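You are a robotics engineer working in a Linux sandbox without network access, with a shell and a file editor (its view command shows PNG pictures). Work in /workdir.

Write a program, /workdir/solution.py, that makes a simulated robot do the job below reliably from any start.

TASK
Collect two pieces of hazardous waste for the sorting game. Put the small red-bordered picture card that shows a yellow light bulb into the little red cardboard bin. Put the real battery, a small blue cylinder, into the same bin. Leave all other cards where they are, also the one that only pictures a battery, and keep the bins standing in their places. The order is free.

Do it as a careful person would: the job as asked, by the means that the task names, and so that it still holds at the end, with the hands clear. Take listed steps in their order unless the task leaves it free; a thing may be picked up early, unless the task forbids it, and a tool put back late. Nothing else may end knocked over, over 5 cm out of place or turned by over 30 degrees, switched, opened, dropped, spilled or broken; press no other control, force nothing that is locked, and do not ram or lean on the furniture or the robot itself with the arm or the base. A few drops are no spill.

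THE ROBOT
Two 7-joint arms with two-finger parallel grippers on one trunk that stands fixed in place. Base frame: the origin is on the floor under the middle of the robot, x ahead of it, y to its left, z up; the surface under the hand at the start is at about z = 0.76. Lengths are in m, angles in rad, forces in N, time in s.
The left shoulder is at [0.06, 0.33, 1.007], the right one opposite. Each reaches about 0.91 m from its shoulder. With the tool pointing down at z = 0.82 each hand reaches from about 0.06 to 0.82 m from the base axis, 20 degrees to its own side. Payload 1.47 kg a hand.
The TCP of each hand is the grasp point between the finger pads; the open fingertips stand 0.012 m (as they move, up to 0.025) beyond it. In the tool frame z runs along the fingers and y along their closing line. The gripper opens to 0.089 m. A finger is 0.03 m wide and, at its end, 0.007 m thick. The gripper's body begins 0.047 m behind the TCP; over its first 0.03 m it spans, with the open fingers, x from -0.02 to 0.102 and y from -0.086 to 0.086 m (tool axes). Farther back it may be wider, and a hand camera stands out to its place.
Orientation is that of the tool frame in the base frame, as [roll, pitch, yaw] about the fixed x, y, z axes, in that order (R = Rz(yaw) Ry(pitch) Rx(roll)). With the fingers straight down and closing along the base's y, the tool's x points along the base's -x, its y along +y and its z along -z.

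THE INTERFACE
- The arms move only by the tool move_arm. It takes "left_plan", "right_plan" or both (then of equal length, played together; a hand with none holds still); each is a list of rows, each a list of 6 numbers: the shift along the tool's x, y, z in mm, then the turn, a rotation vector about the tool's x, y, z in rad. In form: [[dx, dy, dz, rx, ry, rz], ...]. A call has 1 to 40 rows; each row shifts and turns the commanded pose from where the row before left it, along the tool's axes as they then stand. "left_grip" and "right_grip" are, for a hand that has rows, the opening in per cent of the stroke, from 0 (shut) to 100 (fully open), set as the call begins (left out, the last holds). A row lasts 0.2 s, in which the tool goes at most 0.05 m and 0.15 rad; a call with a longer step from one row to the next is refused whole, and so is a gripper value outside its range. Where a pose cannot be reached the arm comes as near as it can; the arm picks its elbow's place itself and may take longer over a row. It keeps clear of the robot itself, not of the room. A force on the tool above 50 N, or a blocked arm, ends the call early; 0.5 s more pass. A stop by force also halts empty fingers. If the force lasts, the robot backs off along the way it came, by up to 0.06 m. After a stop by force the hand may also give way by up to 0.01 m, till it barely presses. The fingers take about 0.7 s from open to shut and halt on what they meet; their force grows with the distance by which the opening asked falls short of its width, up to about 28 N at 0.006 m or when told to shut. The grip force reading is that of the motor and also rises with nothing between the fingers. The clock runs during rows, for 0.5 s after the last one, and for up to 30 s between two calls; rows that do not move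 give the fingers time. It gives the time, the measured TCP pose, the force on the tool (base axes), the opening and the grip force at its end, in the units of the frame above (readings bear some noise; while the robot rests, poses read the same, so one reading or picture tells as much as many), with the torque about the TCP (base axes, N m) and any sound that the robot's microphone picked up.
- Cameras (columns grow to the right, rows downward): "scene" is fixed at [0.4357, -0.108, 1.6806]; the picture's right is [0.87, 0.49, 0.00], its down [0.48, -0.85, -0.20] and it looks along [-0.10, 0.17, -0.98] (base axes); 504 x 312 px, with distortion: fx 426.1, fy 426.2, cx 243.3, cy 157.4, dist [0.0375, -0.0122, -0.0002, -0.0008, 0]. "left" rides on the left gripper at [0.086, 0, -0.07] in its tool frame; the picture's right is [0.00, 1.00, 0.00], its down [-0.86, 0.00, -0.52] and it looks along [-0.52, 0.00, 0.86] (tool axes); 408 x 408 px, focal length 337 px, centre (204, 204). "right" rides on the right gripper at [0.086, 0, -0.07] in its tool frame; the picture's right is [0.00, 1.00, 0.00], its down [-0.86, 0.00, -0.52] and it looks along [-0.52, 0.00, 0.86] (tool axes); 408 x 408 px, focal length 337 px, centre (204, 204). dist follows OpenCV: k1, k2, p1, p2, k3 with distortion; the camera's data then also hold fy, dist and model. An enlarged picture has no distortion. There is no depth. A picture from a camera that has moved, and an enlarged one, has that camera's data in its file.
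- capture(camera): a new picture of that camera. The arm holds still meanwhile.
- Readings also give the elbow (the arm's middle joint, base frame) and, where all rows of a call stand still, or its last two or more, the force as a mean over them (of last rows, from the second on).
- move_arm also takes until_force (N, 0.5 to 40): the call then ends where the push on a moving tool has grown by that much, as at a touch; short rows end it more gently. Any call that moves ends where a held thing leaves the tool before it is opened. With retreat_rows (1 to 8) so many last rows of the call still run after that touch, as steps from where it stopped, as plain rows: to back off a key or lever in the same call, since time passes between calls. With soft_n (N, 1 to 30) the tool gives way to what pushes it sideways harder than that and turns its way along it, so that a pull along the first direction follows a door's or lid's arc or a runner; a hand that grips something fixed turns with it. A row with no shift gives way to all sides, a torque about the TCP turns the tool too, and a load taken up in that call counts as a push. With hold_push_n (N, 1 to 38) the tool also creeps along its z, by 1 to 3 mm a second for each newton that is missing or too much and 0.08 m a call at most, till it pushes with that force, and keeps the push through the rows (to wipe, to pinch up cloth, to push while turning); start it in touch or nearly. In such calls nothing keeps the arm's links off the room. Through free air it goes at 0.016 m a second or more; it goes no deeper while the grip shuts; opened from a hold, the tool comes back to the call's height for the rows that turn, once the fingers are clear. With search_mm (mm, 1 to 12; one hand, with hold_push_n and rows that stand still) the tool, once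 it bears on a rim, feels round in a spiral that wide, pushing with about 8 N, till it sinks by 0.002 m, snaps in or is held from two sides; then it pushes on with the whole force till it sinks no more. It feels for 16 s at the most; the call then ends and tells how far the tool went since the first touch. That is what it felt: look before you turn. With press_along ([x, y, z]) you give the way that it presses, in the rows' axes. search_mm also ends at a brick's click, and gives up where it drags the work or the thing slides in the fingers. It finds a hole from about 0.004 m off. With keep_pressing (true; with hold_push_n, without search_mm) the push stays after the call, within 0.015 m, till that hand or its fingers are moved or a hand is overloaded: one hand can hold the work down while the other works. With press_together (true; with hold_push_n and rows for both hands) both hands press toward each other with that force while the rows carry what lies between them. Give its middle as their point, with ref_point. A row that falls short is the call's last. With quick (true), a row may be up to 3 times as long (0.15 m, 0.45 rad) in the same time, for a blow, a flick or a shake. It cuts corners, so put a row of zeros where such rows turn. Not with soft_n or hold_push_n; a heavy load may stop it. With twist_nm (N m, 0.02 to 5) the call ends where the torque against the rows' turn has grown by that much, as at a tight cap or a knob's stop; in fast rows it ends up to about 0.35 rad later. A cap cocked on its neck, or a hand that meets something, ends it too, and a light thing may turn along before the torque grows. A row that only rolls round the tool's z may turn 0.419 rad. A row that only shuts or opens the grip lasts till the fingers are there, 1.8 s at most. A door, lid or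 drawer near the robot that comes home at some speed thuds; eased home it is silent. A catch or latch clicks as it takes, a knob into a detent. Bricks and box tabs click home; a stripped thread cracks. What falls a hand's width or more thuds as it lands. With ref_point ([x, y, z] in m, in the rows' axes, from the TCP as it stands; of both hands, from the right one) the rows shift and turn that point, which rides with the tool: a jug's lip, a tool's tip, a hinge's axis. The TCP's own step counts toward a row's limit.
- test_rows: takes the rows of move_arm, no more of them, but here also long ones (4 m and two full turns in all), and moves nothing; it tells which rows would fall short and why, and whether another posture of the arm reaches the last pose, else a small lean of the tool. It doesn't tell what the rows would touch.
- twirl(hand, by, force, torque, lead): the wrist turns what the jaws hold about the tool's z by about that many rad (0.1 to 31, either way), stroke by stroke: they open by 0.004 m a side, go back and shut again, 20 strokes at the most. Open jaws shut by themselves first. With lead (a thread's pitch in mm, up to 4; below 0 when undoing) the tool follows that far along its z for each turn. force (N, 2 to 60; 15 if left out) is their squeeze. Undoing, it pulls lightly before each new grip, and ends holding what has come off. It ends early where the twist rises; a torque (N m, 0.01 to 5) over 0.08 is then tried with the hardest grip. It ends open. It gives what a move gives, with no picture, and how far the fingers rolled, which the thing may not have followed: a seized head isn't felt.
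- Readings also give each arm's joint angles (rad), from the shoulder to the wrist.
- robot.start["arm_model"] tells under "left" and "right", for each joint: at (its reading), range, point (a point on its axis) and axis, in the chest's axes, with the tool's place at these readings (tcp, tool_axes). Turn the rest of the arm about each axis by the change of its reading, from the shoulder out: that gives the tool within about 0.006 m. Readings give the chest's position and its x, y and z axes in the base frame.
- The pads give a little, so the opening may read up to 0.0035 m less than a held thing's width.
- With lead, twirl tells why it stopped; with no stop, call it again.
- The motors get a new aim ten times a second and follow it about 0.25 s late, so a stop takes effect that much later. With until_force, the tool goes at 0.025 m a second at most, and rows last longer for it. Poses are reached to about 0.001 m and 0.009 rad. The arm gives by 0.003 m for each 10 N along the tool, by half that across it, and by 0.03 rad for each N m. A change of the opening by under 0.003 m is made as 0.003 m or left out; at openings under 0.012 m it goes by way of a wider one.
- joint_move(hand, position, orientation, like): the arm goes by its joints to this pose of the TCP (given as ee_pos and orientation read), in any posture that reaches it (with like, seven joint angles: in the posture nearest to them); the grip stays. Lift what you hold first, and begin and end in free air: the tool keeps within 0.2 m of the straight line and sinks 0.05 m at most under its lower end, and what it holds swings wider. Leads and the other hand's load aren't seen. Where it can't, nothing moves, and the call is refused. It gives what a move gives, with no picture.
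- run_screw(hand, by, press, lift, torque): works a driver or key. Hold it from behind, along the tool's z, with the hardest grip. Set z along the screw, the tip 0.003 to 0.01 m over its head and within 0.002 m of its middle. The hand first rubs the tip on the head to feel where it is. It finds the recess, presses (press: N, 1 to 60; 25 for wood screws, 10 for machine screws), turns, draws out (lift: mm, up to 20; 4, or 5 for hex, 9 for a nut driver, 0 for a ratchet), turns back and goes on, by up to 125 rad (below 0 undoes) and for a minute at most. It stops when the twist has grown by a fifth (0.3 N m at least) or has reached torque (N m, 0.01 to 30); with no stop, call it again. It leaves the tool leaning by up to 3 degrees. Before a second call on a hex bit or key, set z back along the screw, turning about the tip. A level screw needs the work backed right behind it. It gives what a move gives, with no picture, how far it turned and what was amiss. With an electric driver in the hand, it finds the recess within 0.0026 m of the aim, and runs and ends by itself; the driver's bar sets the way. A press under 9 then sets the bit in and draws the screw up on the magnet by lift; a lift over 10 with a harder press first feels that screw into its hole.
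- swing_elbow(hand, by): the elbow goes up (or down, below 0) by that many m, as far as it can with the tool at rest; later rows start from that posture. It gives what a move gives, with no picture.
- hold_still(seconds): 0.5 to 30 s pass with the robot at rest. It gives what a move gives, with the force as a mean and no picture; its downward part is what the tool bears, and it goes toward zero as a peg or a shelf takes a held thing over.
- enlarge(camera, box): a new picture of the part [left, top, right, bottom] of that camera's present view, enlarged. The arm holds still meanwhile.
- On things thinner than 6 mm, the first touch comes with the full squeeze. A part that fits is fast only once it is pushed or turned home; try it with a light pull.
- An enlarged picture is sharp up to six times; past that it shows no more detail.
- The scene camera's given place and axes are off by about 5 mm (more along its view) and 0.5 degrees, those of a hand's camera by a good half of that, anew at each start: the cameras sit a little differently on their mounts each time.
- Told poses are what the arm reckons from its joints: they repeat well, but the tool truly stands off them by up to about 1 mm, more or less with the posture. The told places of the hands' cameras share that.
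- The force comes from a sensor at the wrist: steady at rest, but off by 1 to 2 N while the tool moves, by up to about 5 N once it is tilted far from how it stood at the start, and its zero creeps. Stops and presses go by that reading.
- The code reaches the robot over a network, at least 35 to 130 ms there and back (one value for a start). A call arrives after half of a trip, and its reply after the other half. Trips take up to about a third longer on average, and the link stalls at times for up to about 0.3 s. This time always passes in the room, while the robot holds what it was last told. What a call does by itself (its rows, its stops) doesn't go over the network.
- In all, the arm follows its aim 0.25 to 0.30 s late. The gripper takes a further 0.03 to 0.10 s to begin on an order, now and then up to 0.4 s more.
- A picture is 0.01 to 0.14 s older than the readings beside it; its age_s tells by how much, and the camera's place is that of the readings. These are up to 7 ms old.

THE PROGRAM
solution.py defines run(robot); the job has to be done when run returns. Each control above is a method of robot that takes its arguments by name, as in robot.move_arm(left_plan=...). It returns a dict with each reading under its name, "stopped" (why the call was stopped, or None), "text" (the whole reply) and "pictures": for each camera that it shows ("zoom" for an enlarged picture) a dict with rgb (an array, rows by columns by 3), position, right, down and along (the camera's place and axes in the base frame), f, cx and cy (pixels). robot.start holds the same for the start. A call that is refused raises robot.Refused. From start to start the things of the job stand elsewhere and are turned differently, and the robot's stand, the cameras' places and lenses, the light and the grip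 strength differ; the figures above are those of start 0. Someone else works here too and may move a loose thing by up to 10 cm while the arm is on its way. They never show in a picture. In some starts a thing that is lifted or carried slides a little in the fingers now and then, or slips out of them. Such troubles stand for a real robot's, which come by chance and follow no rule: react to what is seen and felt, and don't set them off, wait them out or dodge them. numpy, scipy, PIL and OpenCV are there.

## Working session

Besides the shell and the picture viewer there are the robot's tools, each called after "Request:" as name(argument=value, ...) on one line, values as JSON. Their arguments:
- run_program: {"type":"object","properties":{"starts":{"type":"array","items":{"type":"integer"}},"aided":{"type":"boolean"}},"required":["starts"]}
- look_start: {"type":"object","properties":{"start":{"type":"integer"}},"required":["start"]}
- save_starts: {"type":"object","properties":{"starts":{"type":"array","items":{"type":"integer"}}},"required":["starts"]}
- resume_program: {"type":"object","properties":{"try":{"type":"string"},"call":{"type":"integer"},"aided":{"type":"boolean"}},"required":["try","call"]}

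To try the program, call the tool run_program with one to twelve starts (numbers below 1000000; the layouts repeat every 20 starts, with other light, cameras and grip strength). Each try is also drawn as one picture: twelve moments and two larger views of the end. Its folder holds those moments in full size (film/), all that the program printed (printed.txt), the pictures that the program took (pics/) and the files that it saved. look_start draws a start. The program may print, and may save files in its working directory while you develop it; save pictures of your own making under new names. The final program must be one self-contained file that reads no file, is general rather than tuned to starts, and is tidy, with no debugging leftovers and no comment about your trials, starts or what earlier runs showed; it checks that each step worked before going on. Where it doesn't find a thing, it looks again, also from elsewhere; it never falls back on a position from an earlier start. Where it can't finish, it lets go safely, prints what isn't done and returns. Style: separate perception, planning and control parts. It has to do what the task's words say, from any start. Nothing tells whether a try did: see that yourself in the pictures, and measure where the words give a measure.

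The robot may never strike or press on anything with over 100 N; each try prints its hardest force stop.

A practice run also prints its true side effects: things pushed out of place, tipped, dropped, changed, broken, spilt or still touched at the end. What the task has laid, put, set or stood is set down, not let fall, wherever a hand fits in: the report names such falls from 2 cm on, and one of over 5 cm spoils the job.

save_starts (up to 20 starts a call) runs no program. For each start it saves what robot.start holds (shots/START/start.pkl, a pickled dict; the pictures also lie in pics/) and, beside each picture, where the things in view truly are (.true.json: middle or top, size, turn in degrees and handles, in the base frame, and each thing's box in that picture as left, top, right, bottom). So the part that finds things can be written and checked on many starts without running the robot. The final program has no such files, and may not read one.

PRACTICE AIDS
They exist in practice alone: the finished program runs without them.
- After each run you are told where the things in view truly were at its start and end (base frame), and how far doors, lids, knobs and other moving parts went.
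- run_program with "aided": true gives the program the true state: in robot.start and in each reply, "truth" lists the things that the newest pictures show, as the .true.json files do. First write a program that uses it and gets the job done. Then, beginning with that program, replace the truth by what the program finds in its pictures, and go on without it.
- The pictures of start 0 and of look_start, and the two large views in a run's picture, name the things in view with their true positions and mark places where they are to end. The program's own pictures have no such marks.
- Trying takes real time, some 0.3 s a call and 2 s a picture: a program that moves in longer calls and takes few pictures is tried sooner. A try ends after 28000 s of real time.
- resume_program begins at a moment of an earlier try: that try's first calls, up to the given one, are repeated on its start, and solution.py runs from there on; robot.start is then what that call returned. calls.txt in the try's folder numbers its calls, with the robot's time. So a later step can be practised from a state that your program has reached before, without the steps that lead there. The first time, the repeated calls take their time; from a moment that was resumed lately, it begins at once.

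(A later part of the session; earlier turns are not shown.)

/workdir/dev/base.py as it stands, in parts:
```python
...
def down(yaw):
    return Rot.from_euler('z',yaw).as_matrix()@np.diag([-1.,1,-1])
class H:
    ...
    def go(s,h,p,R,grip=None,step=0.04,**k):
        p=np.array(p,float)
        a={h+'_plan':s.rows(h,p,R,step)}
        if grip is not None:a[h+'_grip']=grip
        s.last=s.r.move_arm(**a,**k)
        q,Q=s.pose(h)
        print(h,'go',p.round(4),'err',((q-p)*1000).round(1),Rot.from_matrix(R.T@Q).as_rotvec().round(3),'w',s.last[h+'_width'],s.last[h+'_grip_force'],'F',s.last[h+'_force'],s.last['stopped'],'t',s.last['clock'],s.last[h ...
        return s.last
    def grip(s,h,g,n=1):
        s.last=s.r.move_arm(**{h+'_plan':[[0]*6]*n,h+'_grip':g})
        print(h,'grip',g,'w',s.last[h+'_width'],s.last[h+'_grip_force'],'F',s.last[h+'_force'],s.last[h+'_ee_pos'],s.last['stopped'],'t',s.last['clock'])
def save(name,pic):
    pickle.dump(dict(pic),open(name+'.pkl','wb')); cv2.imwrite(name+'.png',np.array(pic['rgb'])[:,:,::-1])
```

Request:
run_program(starts=[0], aided=true)

```text
start 0: the program ran to its end; ended at 60 s after 50 calls; force stops 0; side effects: none; picture: runs/003_start0/film.png
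truly, at the start (base frame, m): light bulb card middle [0.54, -0.072, 0.761], turned -46.0 degrees; red hazardous waste bin middle [0.422, -0.085, 0.785], turned 150.0 degrees; aa battery middle [0.54, 0.181, 0.767], turned -20.0 degrees; green recycling bin middle [0.599, 0.1, 0.785], turned -90.0 degrees
truly, at the end (base frame, m): light bulb card middle [0.423, -0.085, 0.763], turned -30.0 degrees; red hazardous waste bin middle [0.423, -0.085, 0.785], turned 150.0 degrees; aa battery middle [0.54, 0.181, 0.767], turned -20.0 degrees; green recycling bin middle [0.599, 0.1, 0.785], turned -90.0 degrees; teddy card middle [0.738, 0.161, 0.762], turned -92.0 degrees; battery card middle [0.739, 0.192, 0.762], turned -91.0 degrees; tomato card middle [0.772, 0.158, 0.762], turned -105.0 degrees
.181, 0.767], -20.0, 0)]
right go [ 0.54  -0.072  0.8  ] err [ 0.  -0.7 -1.5] [-0.002 -0.002 -0.   ] w 0.03 7.5 F [0.1, 0.1, -0.3] None t 45.2 [0.756, 0.487, -0.284, 1.927, 0.19, 0.752, -1.976]
b_held1 [('light bulb card', [0.54, -0.073, 0.775], -46.0, 0), ('red hazardous waste bin', [0.422, -0.085, 0.785], 150.0, 0), ('aa battery', [0.54, 0.181, 0.767], -20.0, 0)]
right go [ 0.54  -0.072  0.87 ] err [0.4 0.2 0.5] [ 0.004 -0.    -0.   ] w 0.03 6.9 F [-0.2, 0.2, -0.4] None t 46.8 [0.761, 0.368, -0.295, 1.868, 0.129, 0.929, -1.934]
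b_held2 [('light bulb card', [0.54, -0.072, 0.847], -46.0, 0), ('red hazardous waste bin', [0.422, -0.085, 0.785], 150.0, 0), ('aa battery', [0.54, 0.181, 0.767], -20.0, 0)]
right go [ 0.422 -0.085  0.87 ] err [-0.3 -0.1 -0.3] [ 0.002  0.005 -0.002] w 0.03 7.6 F [-0.4, 0.1, -0.4] None t 48.7 [0.819, 0.031, -0.225, 2.307, 0.014, 0.808, -2.037]
b_held3 [('light bulb card', [0.422, -0.085, 0.846], -30.0, 0), ('red hazardous waste bin', [0.422, -0.085, 0.785], 150.0, 0), ('aa battery', [0.54, 0.181, 0.767], -20.0, 0)]
right go [ 0.422 -0.085  0.84 ] err [ 0.2 -0.3  0.2] [-0.004  0.002 -0.002] w 0.03 7.4 F [-0.2, 0.3, 0.0] None t 49.8 [0.81, 0.087, -0.218, 2.34, 0.035, 0.712, -2.053]
b_held4 [('light bulb card', [0.422, -0.086, 0.816], -30.0, 0), ('red hazardous waste bin', [0.422, -0.085, 0.785], 150.0, 0), ('aa battery', [0.54, 0.181, 0.767], -20.0, 0)]
right go [ 0.422 -0.085  0.78 ] err [0.6 0.7 7.3] [-0.    -0.005 -0.002] w 0.03 7.4 F [-0.1, 0.1, 0.3] stopped in row 30 (right hand): the force on the tool changed by as much as was asked; the commanded pose now lies on the row's line, as far along as the tool got t 56.5 [0.796, 0.216, -0.195, 2.365, 0.07, 0.562, -2.072]
b_held5 [('light bulb card', [0.423, -0.085, 0.764], -30.0, 0), ('red hazardous waste bin', [0.422, -0.085, 0.785], 150.0, 0), ('aa battery', [0.54, 0.181, 0.767], -20.0, 0)]
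right grip 40 w 0.0355 0.0 F [-0.1, 0.1, -0.1] [0.4226, -0.0843, 0.7873] None t 57.8
b_rel [('light bulb card', [0.423, -0.085, 0.763], -30.0, 0), ('red hazardous waste bin', [0.423, -0.085, 0.785], 150.0, 0), ('aa battery', [0.54, 0.181, 0.767], -20.0, 0)]
right go [ 0.422 -0.085  0.87 ] err [-0.1 -0.7  0.4] [ 0.001  0.005 -0.   ] w 0.0355 0.2 F [-0.1, 0.2, -0.4] None t 60.3 [0.787, 0.028, -0.195, 2.309, 0.014, 0.81, -2.037]
b_up [('light bulb card', [0.423, -0.085, 0.763], -30.0, 0), ('red hazardous waste bin', [0.423, -0.085, 0.785], 150.0, 0), ('aa battery', [0.54, 0.181, 0.767], -20.0, 0)]
```

```bash
cd /workdir/runs/003_start0; grep -v "^b_" printed.txt | sed -n '2,9p;16,23p' | cut -c1-220; python3 -c "
import cv2,numpy as np
L=lambda n:cv2.resize(cv2.imread('b_'+n+'.png'),(408,408))
a=np.vstack([np.hstack([L(n) for n in r]) for r in [['bin1','bin3','bin5','bin6'],['fing33','fing16','pre','low'],['held0','held3','held5','up']]])
cv2.imwrite('/workdir/dev/v.png',a)"
```

```text
right go [ 0.422 -0.085  0.89 ] err [-0.2 -0.5 -0.3] [0.001 0.002 0.   ] w 0.0888 0.1 F [0.0, 0.1, 0.0] None t 4.2 [0.967, -0.009, -0.372, 2.286, -0.003, 0.864, -2.546]
right go [ 0.422 -0.085  0.89 ] err [-0.3  0.7 -0.1] [-0.    -0.     0.002] w 0.0888 0.1 F [0.0, 0.0, -0.1] None t 5.7 [0.949, -0.007, -0.353, 2.285, -0.002, 0.864, -2.021]
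right go [ 0.422 -0.085  0.89 ] err [ 0.2  0.2 -0.3] [ 0.002 -0.    -0.003] w 0.0888 0.1 F [0.0, 0.1, 0.1] None t 7.6 [0.925, -0.005, -0.33, 2.283, -0.002, 0.864, -1.25]
right go [ 0.422 -0.085  0.89 ] err [-0.1 -0.1  0. ] [0.001 0.    0.001] w 0.0888 0.2 F [0.0, 0.2, 0.1] None t 9.6 [0.899, -0.009, -0.304, 2.286, -0.003, 0.862, -0.454]
right go [ 0.422 -0.085  0.89 ] err [-0.2 -0.1  0. ] [-0.001 -0.     0.001] w 0.0888 0.0 F [0.0, 0.2, -0.2] None t 11.6 [0.874, -0.009, -0.279, 2.286, -0.003, 0.864, 0.356]
right go [ 0.422 -0.085  0.89 ] err [-0.3  0.1  0.2] [ 0.004  0.005 -0.003] w 0.0888 0.1 F [-0.1, 0.2, -0.1] None t 13.5 [0.852, -0.012, -0.253, 2.29, -0.009, 0.857, 1.119]
right go [ 0.422 -0.085  0.89 ] err [ 0.4 -0.2 -0.1] [-0.002 -0.002  0.004] w 0.0888 0.1 F [-0.2, 0.1, -0.5] None t 15.4 [0.827, -0.007, -0.234, 2.283, 0.0, 0.866, 1.855]
right go [ 0.45 -0.12  0.95] err [-0.4 -0.2  1.2] [0.006 0.003 0.001] w 0.0888 0.0 F [-0.2, 0.3, -0.2] None t 18.3 [0.775, -0.079, -0.276, 2.173, -0.019, 1.038, 0.368]
left go [0.45   0.2956 1.0474] err [0.2 0.1 0.2] [-0.002 -0.001 -0.001] w 0.0888 0.1 F [-0.3, -3.5, 0.1] None t 34.6 [-0.213, -0.103, -0.215, 2.155, 0.88, 1.634, 0.949]
right go [ 0.54  -0.072  0.86 ] err [-0.4  0.5 -0.8] [ 0.002 -0.002 -0.   ] w 0.0425 0.1 F [-0.1, 0.0, -0.1] None t 36.6 [0.764, 0.382, -0.297, 1.883, 0.136, 0.897, -1.937]
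right go [ 0.54  -0.072  0.792] err [-0.1  0.4  0.7] [ 0.002  0.007 -0.   ] w 0.0425 0.0 F [0.4, 0.1, 0.0] None t 37.7 [0.724, 0.497, -0.251, 1.92, 0.183, 0.749, -1.97]
right go [ 0.54  -0.072  0.778] err [-0.6 -0.2  6.4] [-0.002 -0.004 -0.   ] w 0.0425 0.6 F [-0.1, -0.3, 0.3] stopped in row 11 (right hand): the force on the tool changed by as much as was asked; the commanded pose now l
right grip 40 w 0.0355 0.1 F [0.3, -0.3, 1.6] [0.5394, -0.0721, 0.7851] None t 41.9
right grip 36 w 0.03 1.2 F [-0.6, -0.3, 3.0] [0.5394, -0.0721, 0.7855] None t 42.9
right grip 32 w 0.03 7.6 F [-0.5, -0.1, 2.6] [0.5395, -0.0721, 0.7855] None t 43.9
right go [ 0.54  -0.072  0.8  ] err [ 0.  -0.7 -1.5] [-0.002 -0.002 -0.   ] w 0.03 7.5 F [0.1, 0.1, -0.3] None t 45.2 [0.756, 0.487, -0.284, 1.927, 0.19, 0.752, -1.976]
```

View /workdir/dev/v.png

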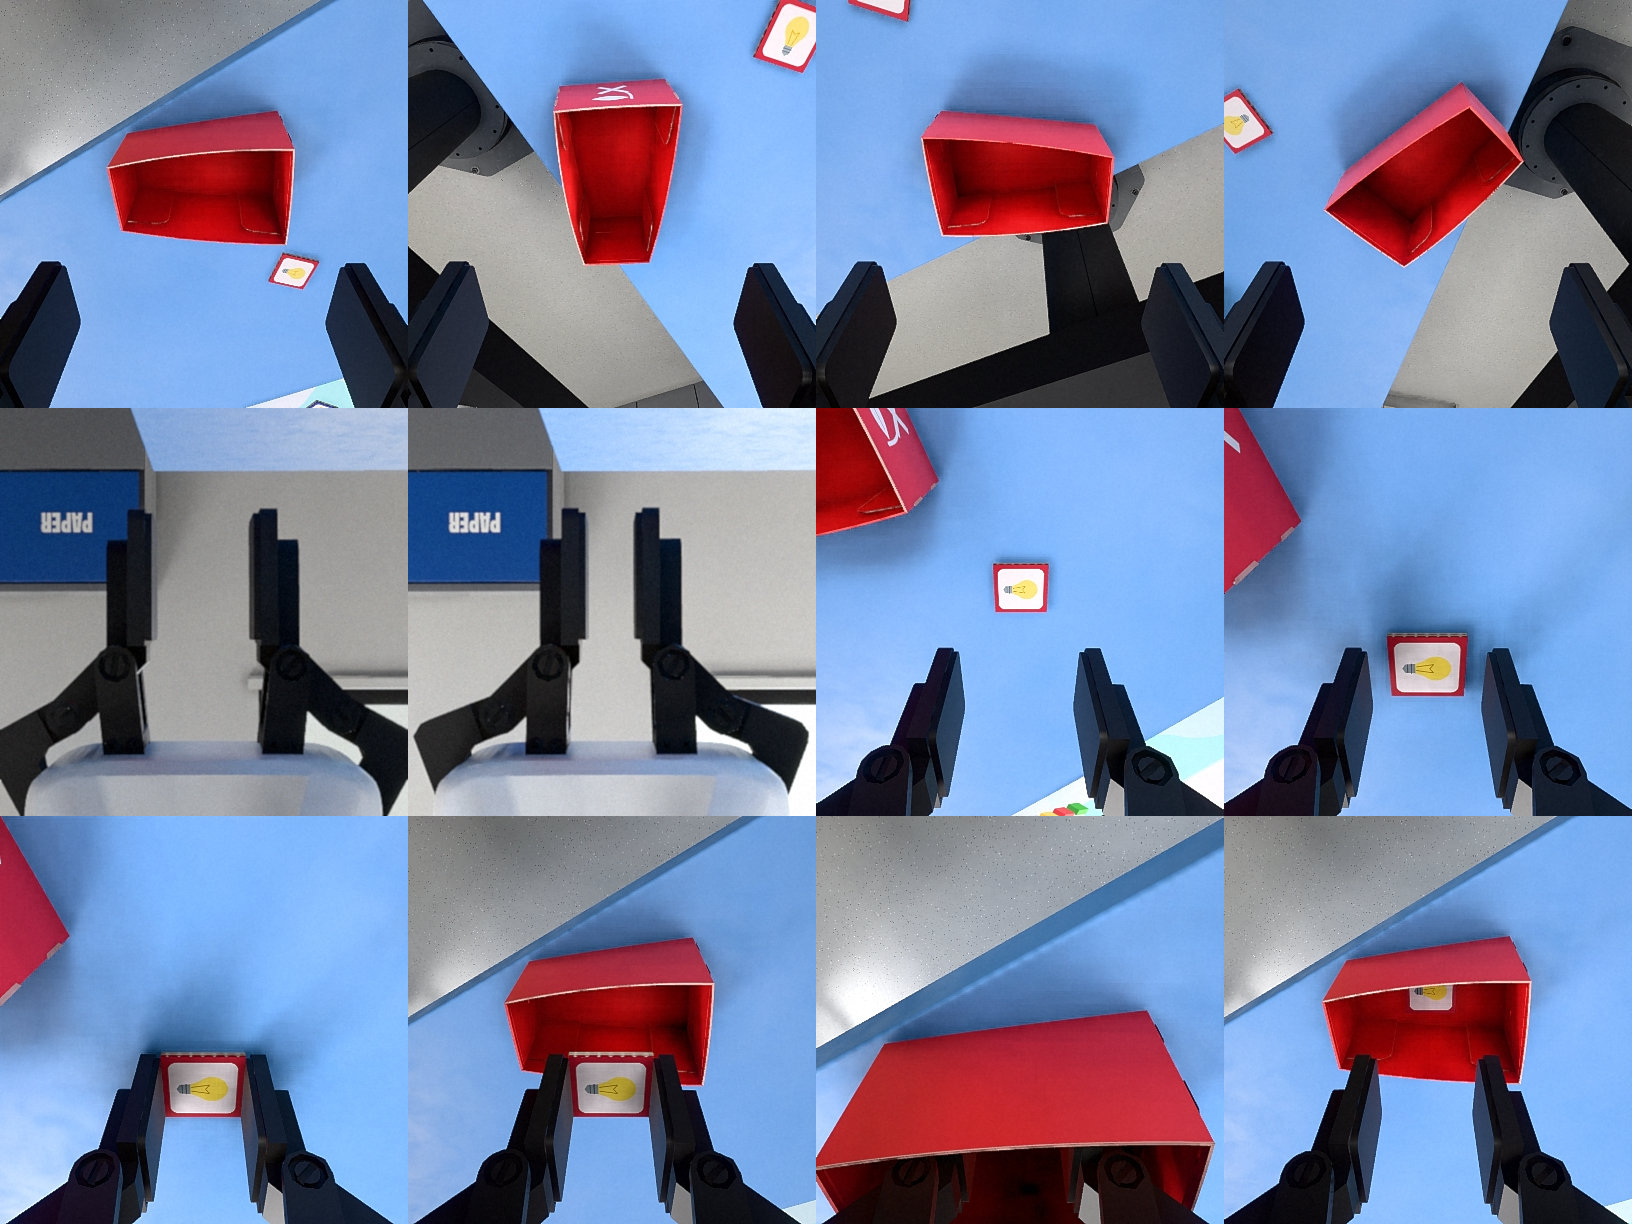

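```bash
cd /workdir; cat > dev/binfit.py <<'E'
import pickle,cv2,numpy as np
from scipy.optimize import least_squares
from scipy.spatial.transform import Rotation as Rot
V=[pickle.load(open(f'runs/003_start0/b_bin{i}.pkl','rb')) for i in range(7)]+[pickle.load(open('runs/002_start0/a_bin.pkl','rb'))]
C=[]
for p in V:
    im=cv2.resize(p['rgb'],None,fx=4,fy=4,interpolation=cv2.INTER_CUBIC).astype(float);r,g,b=im.transpose(2,0,1)
    m=((r>1.25*g+8)&(r>1.0*b+8)).astype(np.uint8); m=cv2.morphologyEx(m,cv2.MORPH_CLOSE,np.ones((17,17)))
    c=max(cv2.findContours(m,0,1)[0],key=cv2.contourArea)[::6,0]; C.append((c+.5)/4)
def model(q):
    L,a,b,bu,l1,l2,a2,b2,H=q
    t=np.linspace(-1,1,9);P=[]
    for s in(-1,1):
        P+=[[L*u,s*((a+b)/2+(a-b)/2*u+bu*(1-u*u)),H] for u in t]
        P+=[[l1,s*a2,0],[-l2,s*b2,0]]
    return np.array(P)/1000
def proj(p,P,e):
    A=np.array([p['right'],p['down'],p['along']]);X=((P-p['position'])@A.T-e[:3]/1000)@Rot.from_rotvec(e[3:]/1000).as_matrix()
    return X[:,:2]/X[:,2:]*p['f']+[p['cx'],p['cy']]
def hulls(x):
    P=model(x[:9])@Rot.from_euler('z',x[11],degrees=True).as_matrix().T+[x[9]/1000,x[10]/1000,.76]
    return [proj(p,P,x[12:]) for p in V]
def res(x):
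    o=[]
    for uv,c in zip(hulls(x),C):
        h=uv[cv2.convexHull(uv.astype(np.float32),returnPoints=False)[:,0]]
        d=np.roll(h,-1,0)-h;n=np.c_[d[:,1],-d[:,0]];n/=np.linalg.norm(n,axis=1)[:,None]
        o.append((c@n.T-(h*n).sum(1)).max(1))
    return np.r_[np.concatenate(o),x[12:15]/3,x[15:]/5*3]
x0=np.r_[48,31,22,1,44,44,27,18,50,422.4,-85,60,np.zeros(6)]
s=least_squares(res,x0,loss='soft_l1',f_scale=.5);print(s.x.round(2),np.std(s.fun))
ims=[]
for p,uv in zip(V,hulls(s.x)):
    im=cv2.resize(p['rgb'][50:290,90:330],None,fx=2,fy=2,interpolation=cv2.INTER_CUBIC)
    for u in uv: cv2.circle(im,tuple(((u-[90,50])*2).astype(int).tolist()),2,(255,255,0),-1)
    ims.append(im)
f=[]
for i,c in [(0,'right'),(3,'left'),(14,'right')]:
    im=pickle.load(open(f'shots/{i}/start.pkl','rb'))['pictures'][c]['rgb'][248:408,0:120]
    f.append(cv2.resize((255*(im/255.)**.6).astype(np.uint8),None,fx=4,fy=4,interpolation=cv2.INTER_CUBIC))
cv2.imwrite('dev/v.png',np.vstack([np.hstack([ims[1],ims[3],ims[6]]),np.hstack(f)])[:,:,::-1])
for i in range(0,20,3):
    s=pickle.load(open(f'shots/{i}/start.pkl','rb'))
    for h in('left','right'):
        R=Rot.from_euler('xyz',s[h+'_orientation']).as_matrix();p=s['pictures'][h]
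        print(i,h,(R.T@(p['position']-s[h+'_ee_pos'])).round(4),(R.T@p['along']).round(3),p['f'],p['cx'],p['cy'],s[h+'_width'],'dist' in p)
E
python3 dev/binfit.py
```

```text
[ 44.15  27.97  18.21   2.4   43.87  43.71  28.83  17.7   49.31 423.32
 -86.4   60.37   1.02  -4.21   6.62 -22.3   -7.78  11.39] 1.552767115682403
0 left [ 0.0854  0.0003 -0.0695] [-0.518 -0.001  0.855] 337.2 204.0 204.0 0.0888 False
0 right [ 0.0861  0.     -0.0697] [-0.517  0.     0.856] 337.2 204.0 204.0 0.0888 False
3 left [ 0.0867 -0.001  -0.0694] [-0.518 -0.001  0.856] 337.2 204.0 204.0 0.0888 False
3 right [ 0.0863 -0.0006 -0.07  ] [-0.518 -0.001  0.855] 337.2 204.0 204.0 0.0888 False
6 left [ 0.0872 -0.0005 -0.0691] [-0.519 -0.001  0.855] 337.2 204.0 204.0 0.0889 False
6 right [ 0.0864 -0.0002 -0.07  ] [-0.518 -0.001  0.856] 337.2 204.0 204.0 0.0889 False
9 left [ 0.0853 -0.0009 -0.0692] [-0.518  0.     0.855] 337.2 204.0 204.0 0.0888 False
9 right [ 0.086  -0.0001 -0.0703] [-0.517  0.     0.856] 337.2 204.0 204.0 0.0888 False
12 left [ 0.0852 -0.0001 -0.0692] [-0.517  0.002  0.856] 337.2 204.0 204.0 0.0888 False
12 right [ 0.086   0.0002 -0.07  ] [-0.516  0.001  0.856] 337.2 204.0 204.0 0.0888 False
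15 left [ 0.0871 -0.0005 -0.0695] [-0.517 -0.002  0.856] 337.2 204.0 204.0 0.0888 False
15 right [ 0.0863 -0.0001 -0.0699] [-0.517 -0.001  0.856] 337.2 204.0 204.0 0.0888 False
18 left [ 0.0869  0.0008 -0.0695] [-0.517  0.002  0.856] 337.2 204.0 204.0 0.0888 False
18 right [ 0.0868  0.0003 -0.07  ] [-0.518  0.001  0.856] 337.2 204.0 204.0 0.0888 False
```

View /workdir/dev/v.png

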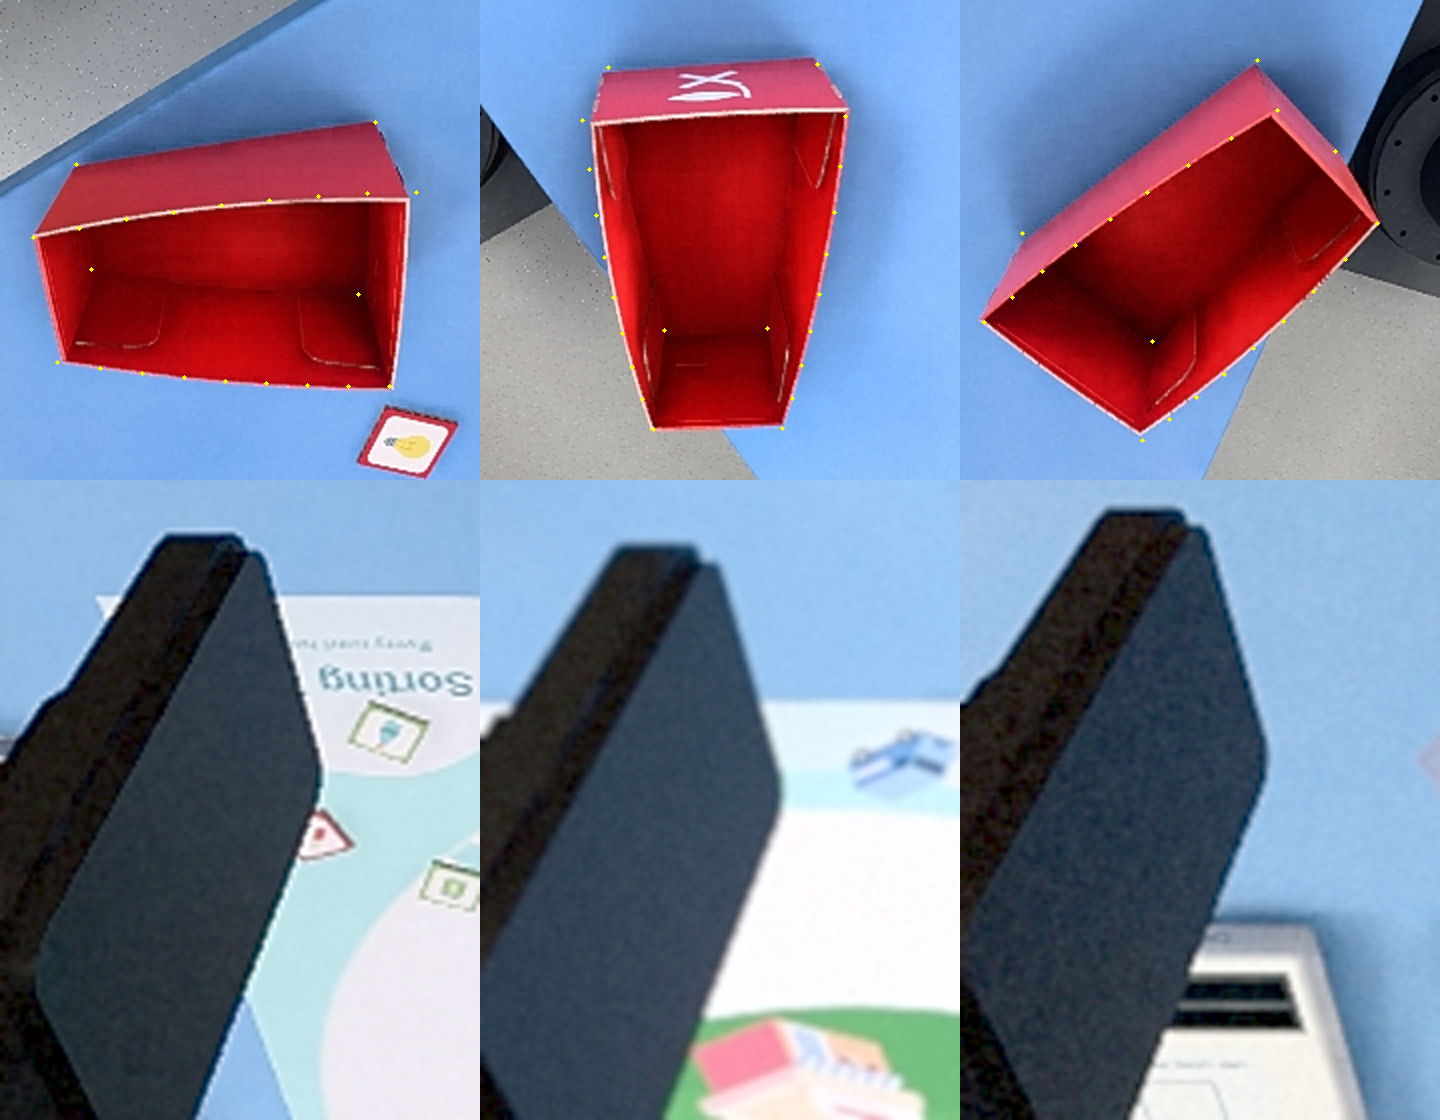

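```bash
cd /workdir; cat > dev/binfit2.py <<'E'
import pickle,cv2,numpy as np
from scipy.optimize import least_squares
from scipy.spatial.transform import Rotation as Rot
ld=lambda n:pickle.load(open(n,'rb'))
S=ld('shots/0/start.pkl')['pictures']['right']
V=[ld(f'runs/003_start0/b_bin{i}.pkl') for i in range(7)]+[ld('runs/002_start0/a_bin.pkl'),S]
K=[V[0],V[1],V[7],ld('runs/002_start0/a_card.pkl'),ld('runs/003_start0/b_pre.pkl'),ld('runs/003_start0/b_low.pkl'),S]
def proj(p,P,e):
    A=np.array([p['right'],p['down'],p['along']]);X=((P-p['position'])@A.T-e[:3]/1000)@Rot.from_rotvec(e[3:]/1000).as_matrix()
    return X[:,:2]/X[:,2:]*p['f']+[p['cx'],p['cy']]
def cont(p,at):
    im=cv2.resize(p['rgb'],None,fx=4,fy=4,interpolation=cv2.INTER_CUBIC).astype(float);r,g,b=im.transpose(2,0,1)
    m=((r>1.12*g+8)&(r>.85*b)).astype(np.uint8); m=cv2.morphologyEx(m,cv2.MORPH_CLOSE,np.ones((13,13)))
    u=proj(p,np.array([at]),np.zeros(6))[0]*4
    c=max(cv2.findContours(m,0,1)[0],key=lambda c:cv2.pointPolygonTest(c,tuple(u),True))[::6,0]; return (c+.5)/4
C=[cont(p,[.422,-.085,.785]) for p in V]+[cont(p,[.54,-.072,.763]) for p in K]
def model(q):
    top=q[:8].reshape(4,2);bot=q[8:16].reshape(4,2);P=[[*b,0] for b in bot]
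    for (i,j,bu) in((0,1,q[16]),(2,3,-q[17])):
        P+=[[*(top[i]+(top[j]-top[i])*t+[0,bu*4*t*(1-t)]),50] for t in np.linspace(0,1,5)]
    return np.array(P)/1000
def hulls(x):
    P=model(x[:18])@Rot.from_euler('z',60,degrees=True).as_matrix().T+[.4223,-.085,.76]
    Q=np.array([[a*x[21]/2000,b*x[21]/2000,z] for a in(-1,1) for b in(-1,1) for z in(.002,.0027)])@Rot.from_euler('z',x[20],degrees=True).as_matrix().T+[x[18]/1000,x[19]/1000,.76]
    return [proj(p,P,x[22:]) for p in V]+[proj(p,Q,x[22:]) for p in K]
def res(x):
    o=[]
    for uv,c in zip(hulls(x),C):
        h=uv[cv2.convexHull(uv.astype(np.float32),returnPoints=False)[:,0]]
        d=np.roll(h,-1,0)-h;n=np.c_[d[:,1],-d[:,0]];n/=np.linalg.norm(n,axis=1)[:,None]
        o.append((c@n.T-(h*n).sum(1)).max(1))
    return np.r_[np.concatenate(o),x[22:25]/3,x[25:]/5*3]
c=[46,29,-46,19,-46,-19,46,-29]
x0=np.r_[c,c,2,2,540,-72,-46,30,np.zeros(6)]
s=least_squares(res,x0,loss='soft_l1',f_scale=.5);print(s.x.round(2),np.std(s.fun));print((model(s.x[:18])*1000).round(1).tolist())
ims=[]
for p,uv in zip(V,hulls(s.x)):
    im=cv2.resize(p['rgb'][50:290,90:330],None,fx=2,fy=2,interpolation=cv2.INTER_CUBIC)
    for u in uv: cv2.circle(im,tuple(((u-[90,50])*2).astype(int).tolist()),2,(255,255,0),-1)
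    ims.append(im)
cv2.imwrite('dev/v.png',np.hstack([ims[1],ims[3],ims[6]])[:,:,::-1])
E
python3 dev/binfit2.py
cat > dev/fing.py <<'E'
import pickle,cv2,numpy as np
# mean finger outline over all cameras
for i in range(20):
  s=pickle.load(open(f'shots/{i}/start.pkl','rb'))
  o=[]
  for h in('left','right'):
    im=cv2.resize(s['pictures'][h]['rgb'],None,fx=4,fy=4,interpolation=cv2.INTER_CUBIC)
    m=(im.max(2)<95).astype(np.uint8);m[:230*4]=0;m=cv2.morphologyEx(m,cv2.MORPH_OPEN,np.ones((9,9)))
    n,l=cv2.connectedComponents(m)
    a=np.argwhere(l==l[-20,20])/4;b=np.argwhere(l==l[-20,-20])/4
    o+=[h,a[:,0].min(),b[:,0].min(),a[:,1].max(),b[:,1].min(),np.median(s['pictures'][h]['rgb'][190:230].reshape(-1,3),0)]
  print(i,*o)
E
python3 dev/fing.py
```

```text
[ 4.3740e+01  2.6380e+01 -4.8160e+01  1.6700e+01 -4.5370e+01 -2.1910e+01
  4.7120e+01 -3.0910e+01  4.3850e+01  3.1190e+01 -4.7760e+01  1.7090e+01
 -4.5170e+01 -2.2120e+01  4.8290e+01 -2.9680e+01  3.4300e+00  2.4800e+00
  5.3953e+02 -7.1590e+01 -4.5800e+01  3.0080e+01  1.3600e+00 -2.0000e-02
 -1.1200e+00 -2.3200e+00 -8.0300e+00 -4.4800e+00] 0.7237419086521907
[[43.9, 31.2, 0.0], [-47.8, 17.1, 0.0], [-45.2, -22.1, 0.0], [48.3, -29.7, 0.0], [43.7, 26.4, 50.0], [20.8, 26.5, 50.0], [-2.2, 25.0, 50.0], [-25.2, 21.7, 50.0], [-48.2, 16.7, 50.0], [-45.4, -21.9, 50.0], [-22.2, -26.0, 50.0], [0.9, -28.9, 50.0], [24.0, -30.5, 50.0], [47.1, -30.9, 50.0]]
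0 left 280.75 280.0 65.5 333.5 [ 99. 151. 213.] right 261.5 230.0 80.25 326.0 [ 95. 146. 205.]
1 left 264.25 264.25 84.75 331.0 [109. 157. 213.] right 259.0 260.0 96.0 318.5 [111. 159. 224.]
2 left 255.25 256.5 75.5 314.5 [ 94. 146. 208.] right 253.0 230.0 81.25 309.5 [ 87. 133. 189.]
3 left 264.25 264.25 74.75 332.25 [116. 175. 245.] right 261.5 263.5 73.75 327.75 [123. 189. 255.]
4 left 260.75 262.25 80.75 321.25 [105. 159. 221.] right 266.75 265.75 69.0 323.0 [ 97. 162. 238.]
5 left 271.25 270.25 74.5 325.25 [115. 173. 241.] right 266.5 265.75 86.25 334.75 [110. 169. 240.]
6 left 264.5 267.0 72.0 333.5 [117. 171. 238.] right 269.25 268.75 107.25 325.75 [ 90. 133. 186.]
7 left 266.5 265.25 78.5 333.0 [105. 164. 235.] right 274.0 275.0 76.25 332.75 [109. 163. 226.]
8 left 280.5 280.75 72.0 345.75 [105. 155. 215.] right 277.75 264.75 86.25 332.5 [104. 155. 218.]
9 left 267.0 265.5 85.0 335.5 [102. 153. 217.] right 277.75 275.5 77.75 344.0 [109. 166. 232.]
10 left 258.0 259.5 80.5 326.25 [115. 172. 234.] right 272.5 273.25 73.0 336.75 [ 98. 146. 207.]
11 left 251.75 252.25 94.75 334.75 [ 88.  131.5 186. ] right 265.5 263.75 109.75 330.25 [101. 150. 207.]
12 left 249.75 266.0 82.25 316.5 [102. 157. 221.] right 260.0 231.75 82.75 333.25 [104. 152. 210.]
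13 left 275.5 275.75 74.75 327.0 [ 94. 147. 210.] right 264.0 262.75 76.25 317.75 [ 89. 138. 202.]
14 left 260.5 260.5 80.0 327.25 [ 90. 139. 196.] right 255.25 255.5 85.0 329.0 [103. 154. 212.]
15 left 270.25 270.75 80.0 329.25 [132. 187. 254.] right 272.5 272.75 83.5 333.25 [100. 151. 216.]
16 left 271.25 270.75 81.5 333.5 [ 95. 141. 195.] right 254.25 241.0 81.25 318.5 [101. 156. 224.]
17 left 273.25 274.25 84.5 329.75 [114. 175. 248.] right 269.75 269.25 81.0 330.25 [ 87. 134. 191.]
18 left 266.75 267.0 76.75 328.5 [100. 149. 206.] right 265.5 252.25 74.25 321.0 [ 97. 145. 203.]
19 left 262.5 263.0 95.75 333.75 [127. 188. 254.] right 273.75 273.75 65.75 325.5 [108. 164. 233.]
```

View /workdir/dev/v.png

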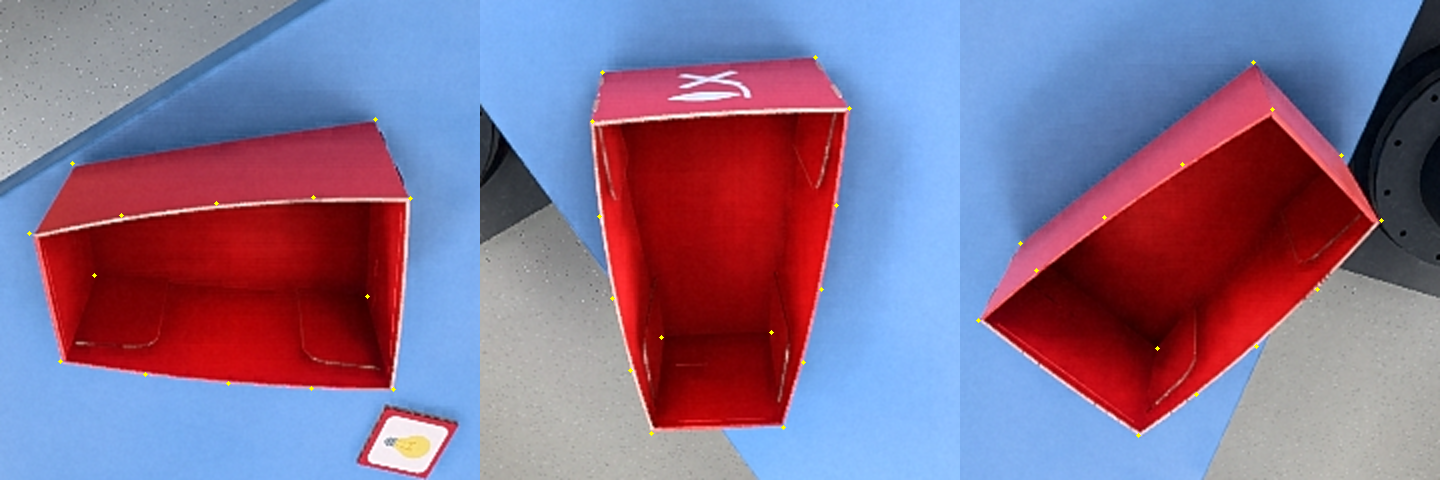

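```bash
cd /workdir; cat dev/base.py > solution.py; cat >> solution.py <<'E'
def run(robot):
    h=H(robot)
    def tr(n,cam='right'):
        c=robot.capture(camera=cam); save(n,c['pictures'][cam])
        print(n,[(t['name'][:3],t['centre'],t['yaw'],t['tilt']) for t in c['truth'] if t['name'][:3] in('lig','red','aa ')])
    h.go('left',[0.72,0.18,0.88],down(0.3));tr('c_cards1','left')
    h.go('right',[0.74,-0.28,0.88],down(-0.3));tr('c_cards2')
    h.go('right',[0.72,-0.55,0.90],down(-0.7));tr('c_cards3')
    y=np.radians(160)
    h.go('left',[0.54,0.181,0.87],down(y),grip=36); tr('c_pre','left')
    h.go('left',[0.54,0.181,0.7875],down(y),step=.02); tr('c_low','left')
    h.grip('left',0,3)
    h.go('left',[0.54,0.181,0.86],down(y),step=.02); tr('c_held','left')
    y=np.radians(60);p=np.array([.4223,-.085])+np.array([[np.cos(y),-np.sin(y)],[np.sin(y),np.cos(y)]])@[.012,-.0015]
    h.go('left',[*p,0.86],down(y),step=.02); tr('c_over','left')
    h.go('left',[*p,0.84],down(y),step=.02)
    h.go('left',[*p,0.785],down(y),step=.003,until_force=3); tr('c_in','left')
    h.grip('left',21,2); tr('c_rel','left')
    h.go('left',[*p,0.87],down(y),step=.01)
    h.go('left',[*(p+.02*np.array([np.cos(y),np.sin(y)])),0.95],down(y)); tr('c_check','left')
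    h.go('left',[.4,.35,1.0],down(y))
    y=np.radians(-46)
    h.go('right',[0.54,-0.072,0.88],down(y),grip=48)
    h.go('right',[0.54,-0.072,0.792],down(y))
    h.go('right',[0.54,-0.072,0.778],down(y),step=0.001,until_force=2.5)
    h.grip('right',32,2)
    h.go('right',[0.54,-0.072,0.87],down(y),step=0.02)
    h.go('right',[0.5,-0.2,1.0],down(-np.pi/2),step=0.02)
    R=Rot.from_euler('x',1.5).as_matrix()@down(-np.pi/2)
    h.go('right',[0.5,-0.05,0.98],R,step=0.02)
    h.go('left',[0.45,0.3,1.05],down(0))
    Rl=Rot.from_euler('x',-1.2).as_matrix()@down(0)
    h.go('left',[0.48,0.08,1.02],Rl);tr('c_back','left')
E
```

```text
(no output)
```

Request:
run_program(starts=[0], aided=true)

```text
start 0: the program ran to its end; ended at 59 s after 34 calls; force stops 0; side effects: bin red tipped; bin red was pushed out of place; card light bulb is still touched; bin red is still touched; picture: runs/004_start0/film.png
truly, at the start (base frame, m): light bulb card middle [0.54, -0.072, 0.761], turned -46.0 degrees; red hazardous waste bin middle [0.422, -0.085, 0.785], turned 150.0 degrees; aa battery middle [0.54, 0.181, 0.767], turned -20.0 degrees; green recycling bin middle [0.599, 0.1, 0.785], turned -90.0 degrees
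truly, at the end (base frame, m): light bulb card middle [0.5, -0.027, 0.976], turned -95.0 degrees; red hazardous waste bin middle [0.468, 0.074, 1.015], turned 90.0 degrees; aa battery middle [0.492, 0.118, 0.767], turned 48.0 degrees; green recycling bin middle [0.599, 0.1, 0.785], turned -90.0 degrees; banana peel card middle [0.745, -0.125, 0.762], turned -59.0 degrees; teddy card middle [0.738, 0.161, 0.762], turned -92.0 degrees; battery card middle [0.739, 0.192, 0.762], turned -91.0 degrees; tomato card middle [0.772, 0.158, 0.762], turned -105.0 degrees
.9
c_rel [('lig', [0.54, -0.072, 0.761], -46.0, 0), ('red', [0.423, -0.087, 0.785], 150.0, 0), ('aa ', [0.492, 0.118, 0.767], 48.0, 132)]
left go [ 0.4296 -0.0754  0.87  ] err [-1.3  1.5 -4.4] [-0.    -0.004  0.002] w 0.0173 0.0 F [-0.1, -0.1, -0.1] None t 32.4 [1.532, 0.496, -0.799, 1.854, 0.421, 0.972, -1.546]
left go [ 0.4396 -0.058   0.95  ] err [-0.4  0.2  0.6] [ 0.002 -0.004  0.002] w 0.0173 0.2 F [0.1, 0.5, 0.1] None t 33.6 [1.532, 0.361, -0.846, 1.761, 0.29, 1.152, -1.497]
c_check [('lig', [0.54, -0.072, 0.761], -46.0, 0), ('red', [0.432, -0.068, 0.943], 150.0, 1), ('aa ', [0.492, 0.118, 0.767], 48.0, 132)]
left go [0.4  0.35 1.  ] err [-1.9 -1.5 -0.6] [ 0.     0.003 -0.007] w 0.0173 0.0 F [-0.2, 0.3, 0.3] None t 36.6 [1.108, -0.836, -0.876, 2.349, -0.609, 1.44, -1.564]
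right go [ 0.54  -0.072  0.88 ] err [ 0.2 -2.   0.1] [0.004 0.    0.002] w 0.042 0.2 F [0.0, 0.2, -0.1] None t 40.6 [1.056, 0.408, -0.637, 1.857, 0.288, 0.972, -2.044]
right go [ 0.54  -0.072  0.792] err [-1.1  2.2 -0.2] [ 0.001 -0.001  0.002] w 0.042 0.1 F [0.0, 0.2, -0.2] None t 42.6 [1.009, 0.56, -0.559, 1.913, 0.408, 0.782, -2.114]
right go [ 0.54  -0.072  0.778] err [0.1 1.1 6.2] [ 0.001 -0.001  0.002] w 0.042 0.0 F [0.2, 0.0, 0.3] stopped in row 10 (right hand): the force on the tool changed by as much as was asked; the commanded pose now lies on the row's line, as far along as the tool got t 45.3 [0.997, 0.576, -0.546, 1.913, 0.417, 0.766, -2.122]
right grip 32 w 0.03 4.3 F [-0.7, 0.3, 2.6] [0.5401, -0.0709, 0.7852] None t 46.5
right go [ 0.54  -0.072  0.87 ] err [ 0.2 -0.5 -0.5] [-0.004 -0.002 -0.007] w 0.03 4.2 F [0.2, 0.2, -0.2] None t 48.3 [1.026, 0.414, -0.599, 1.873, 0.284, 0.935, -2.046]
right go [ 0.5 -0.2  1. ] err [ 0.1 -0.5  0. ] [0.002 0.    0.004] w 0.03 4.5 F [-0.2, 0.3, -0.1] None t 51.0 [1.07, -0.075, -0.761, 2.005, -0.056, 1.194, -1.236]
right go [ 0.5  -0.05  0.98] err [ 0.5  0.1 -0.3] [0.003 0.001 0.001] w 0.03 3.9 F [0.1, -4.2, 1.2] None t 54.1 [0.963, 0.396, -0.946, 2.234, 1.768, 1.731, -2.447]
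left go [0.45 0.3  1.05] err [ 0.  -0.1  0. ] [0.002 0.    0.002] w 0.0173 0.1 F [-0.1, 0.5, -0.1] None t 56.3 [1.545, -0.833, -1.012, 2.054, -0.677, 1.604, -2.449]
left go [0.48 0.08 1.02] err [-0.4  0.  -1.4] [-0.004 -0.001 -0.002] w 0.0173 0.0 F [-0.2, -4.5, -0.3] None t 58.7 [1.855, -1.456, -1.429, 2.365, -0.543, 0.611, -2.506]
c_back [('lig', [0.5, -0.027, 0.976], -95.0, 86), ('red', [0.468, 0.074, 1.015], 90.0, 68), ('aa ', [0.492, 0.118, 0.767], 48.0, 132)]
```

```bash
cd /workdir/runs/004_start0; sed -n '9,23p' printed.txt | cut -c1-170; python3 -c "
import cv2,numpy as np
L=lambda n:cv2.resize(cv2.imread('c_'+n+'.png'),(408,408))
a=np.vstack([np.hstack([L(n) for n in r]) for r in [['cards1','cards2','cards3'],['pre','low','held'],['over','check','back']]])
cv2.imwrite('/workdir/dev/v.png',a)"
```

```text
left go [0.54   0.181  0.7875] err [ 0.2  0.  -0.9] [-0.004 -0.002 -0.   ] w 0.0324 0.0 F [0.0, 0.0, 0.2] None t 15.6 [1.269, 0.709, -1.047, 2.053, 0.826, 0.88, -0.607]
c_low [('lig', [0.54, -0.072, 0.761], -46.0, 0), ('red', [0.422, -0.085, 0.785], 150.0, 0), ('aa ', [0.492, 0.118, 0.767], 48.0, 132)]
left grip 0 w 0.0 20.6 F [0.3, 0.3, 0.4] [0.5401, 0.181, 0.7867] None t 17.1
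left go [0.54  0.181 0.86 ] err [-0.2  0.8 -0.2] [-0.006  0.    -0.   ] w 0.0 20.6 F [0.5, 0.1, -0.2] None t 18.6 [1.391, 0.59, -1.22, 2.028, 0.675, 1.004, -0.518]
c_held [('lig', [0.54, -0.072, 0.761], -46.0, 0), ('red', [0.422, -0.085, 0.785], 150.0, 0), ('aa ', [0.492, 0.118, 0.767], 48.0, 132)]
left go [ 0.4296 -0.0754  0.86  ] err [-0.4 -0.1 -1.3] [-0.002 -0.007  0.004] w 0.0 19.9 F [0.5, 0.4, 0.4] None t 22.1 [1.524, 0.513, -0.789, 1.848, 0.429, 0.963, -1.552]
c_over [('lig', [0.54, -0.072, 0.761], -46.0, 0), ('red', [0.422, -0.085, 0.785], 150.0, 0), ('aa ', [0.492, 0.118, 0.767], 48.0, 132)]
left go [ 0.4296 -0.0754  0.84  ] err [-0.4  0.2  0.8] [-0.006  0.001  0.002] w 0.0 21.0 F [-0.2, 0.1, 0.1] None t 23.0 [1.517, 0.548, -0.782, 1.862, 0.478, 0.934, -1.585
left go [ 0.4296 -0.0754  0.785 ] err [ 0.2 -0.8  1.6] [0.002 0.005 0.002] w 0.0 22.1 F [-0.3, 0.2, 0.8] stopped in row 19 (left hand): the force on the tool changed by a
c_in [('lig', [0.54, -0.072, 0.761], -46.0, 0), ('red', [0.423, -0.085, 0.785], 150.0, 0), ('aa ', [0.492, 0.118, 0.767], 48.0, 132)]
left grip 21 w 0.0149 0.1 F [-1.0, 0.4, 7.5] [0.4308, -0.0774, 0.7912] None t 29.9
c_rel [('lig', [0.54, -0.072, 0.761], -46.0, 0), ('red', [0.423, -0.087, 0.785], 150.0, 0), ('aa ', [0.492, 0.118, 0.767], 48.0, 132)]
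left go [ 0.4296 -0.0754  0.87  ] err [-1.3  1.5 -4.4] [-0.    -0.004  0.002] w 0.0173 0.0 F [-0.1, -0.1, -0.1] None t 32.4 [1.532, 0.496, -0.799, 1.854, 0.421, 0.972, -1
left go [ 0.4396 -0.058   0.95  ] err [-0.4  0.2  0.6] [ 0.002 -0.004  0.002] w 0.0173 0.2 F [0.1, 0.5, 0.1] None t 33.6 [1.532, 0.361, -0.846, 1.761, 0.29, 1.152, -1.497
c_check [('lig', [0.54, -0.072, 0.761], -46.0, 0), ('red', [0.432, -0.068, 0.943], 150.0, 1), ('aa ', [0.492, 0.118, 0.767], 48.0, 132)]
```

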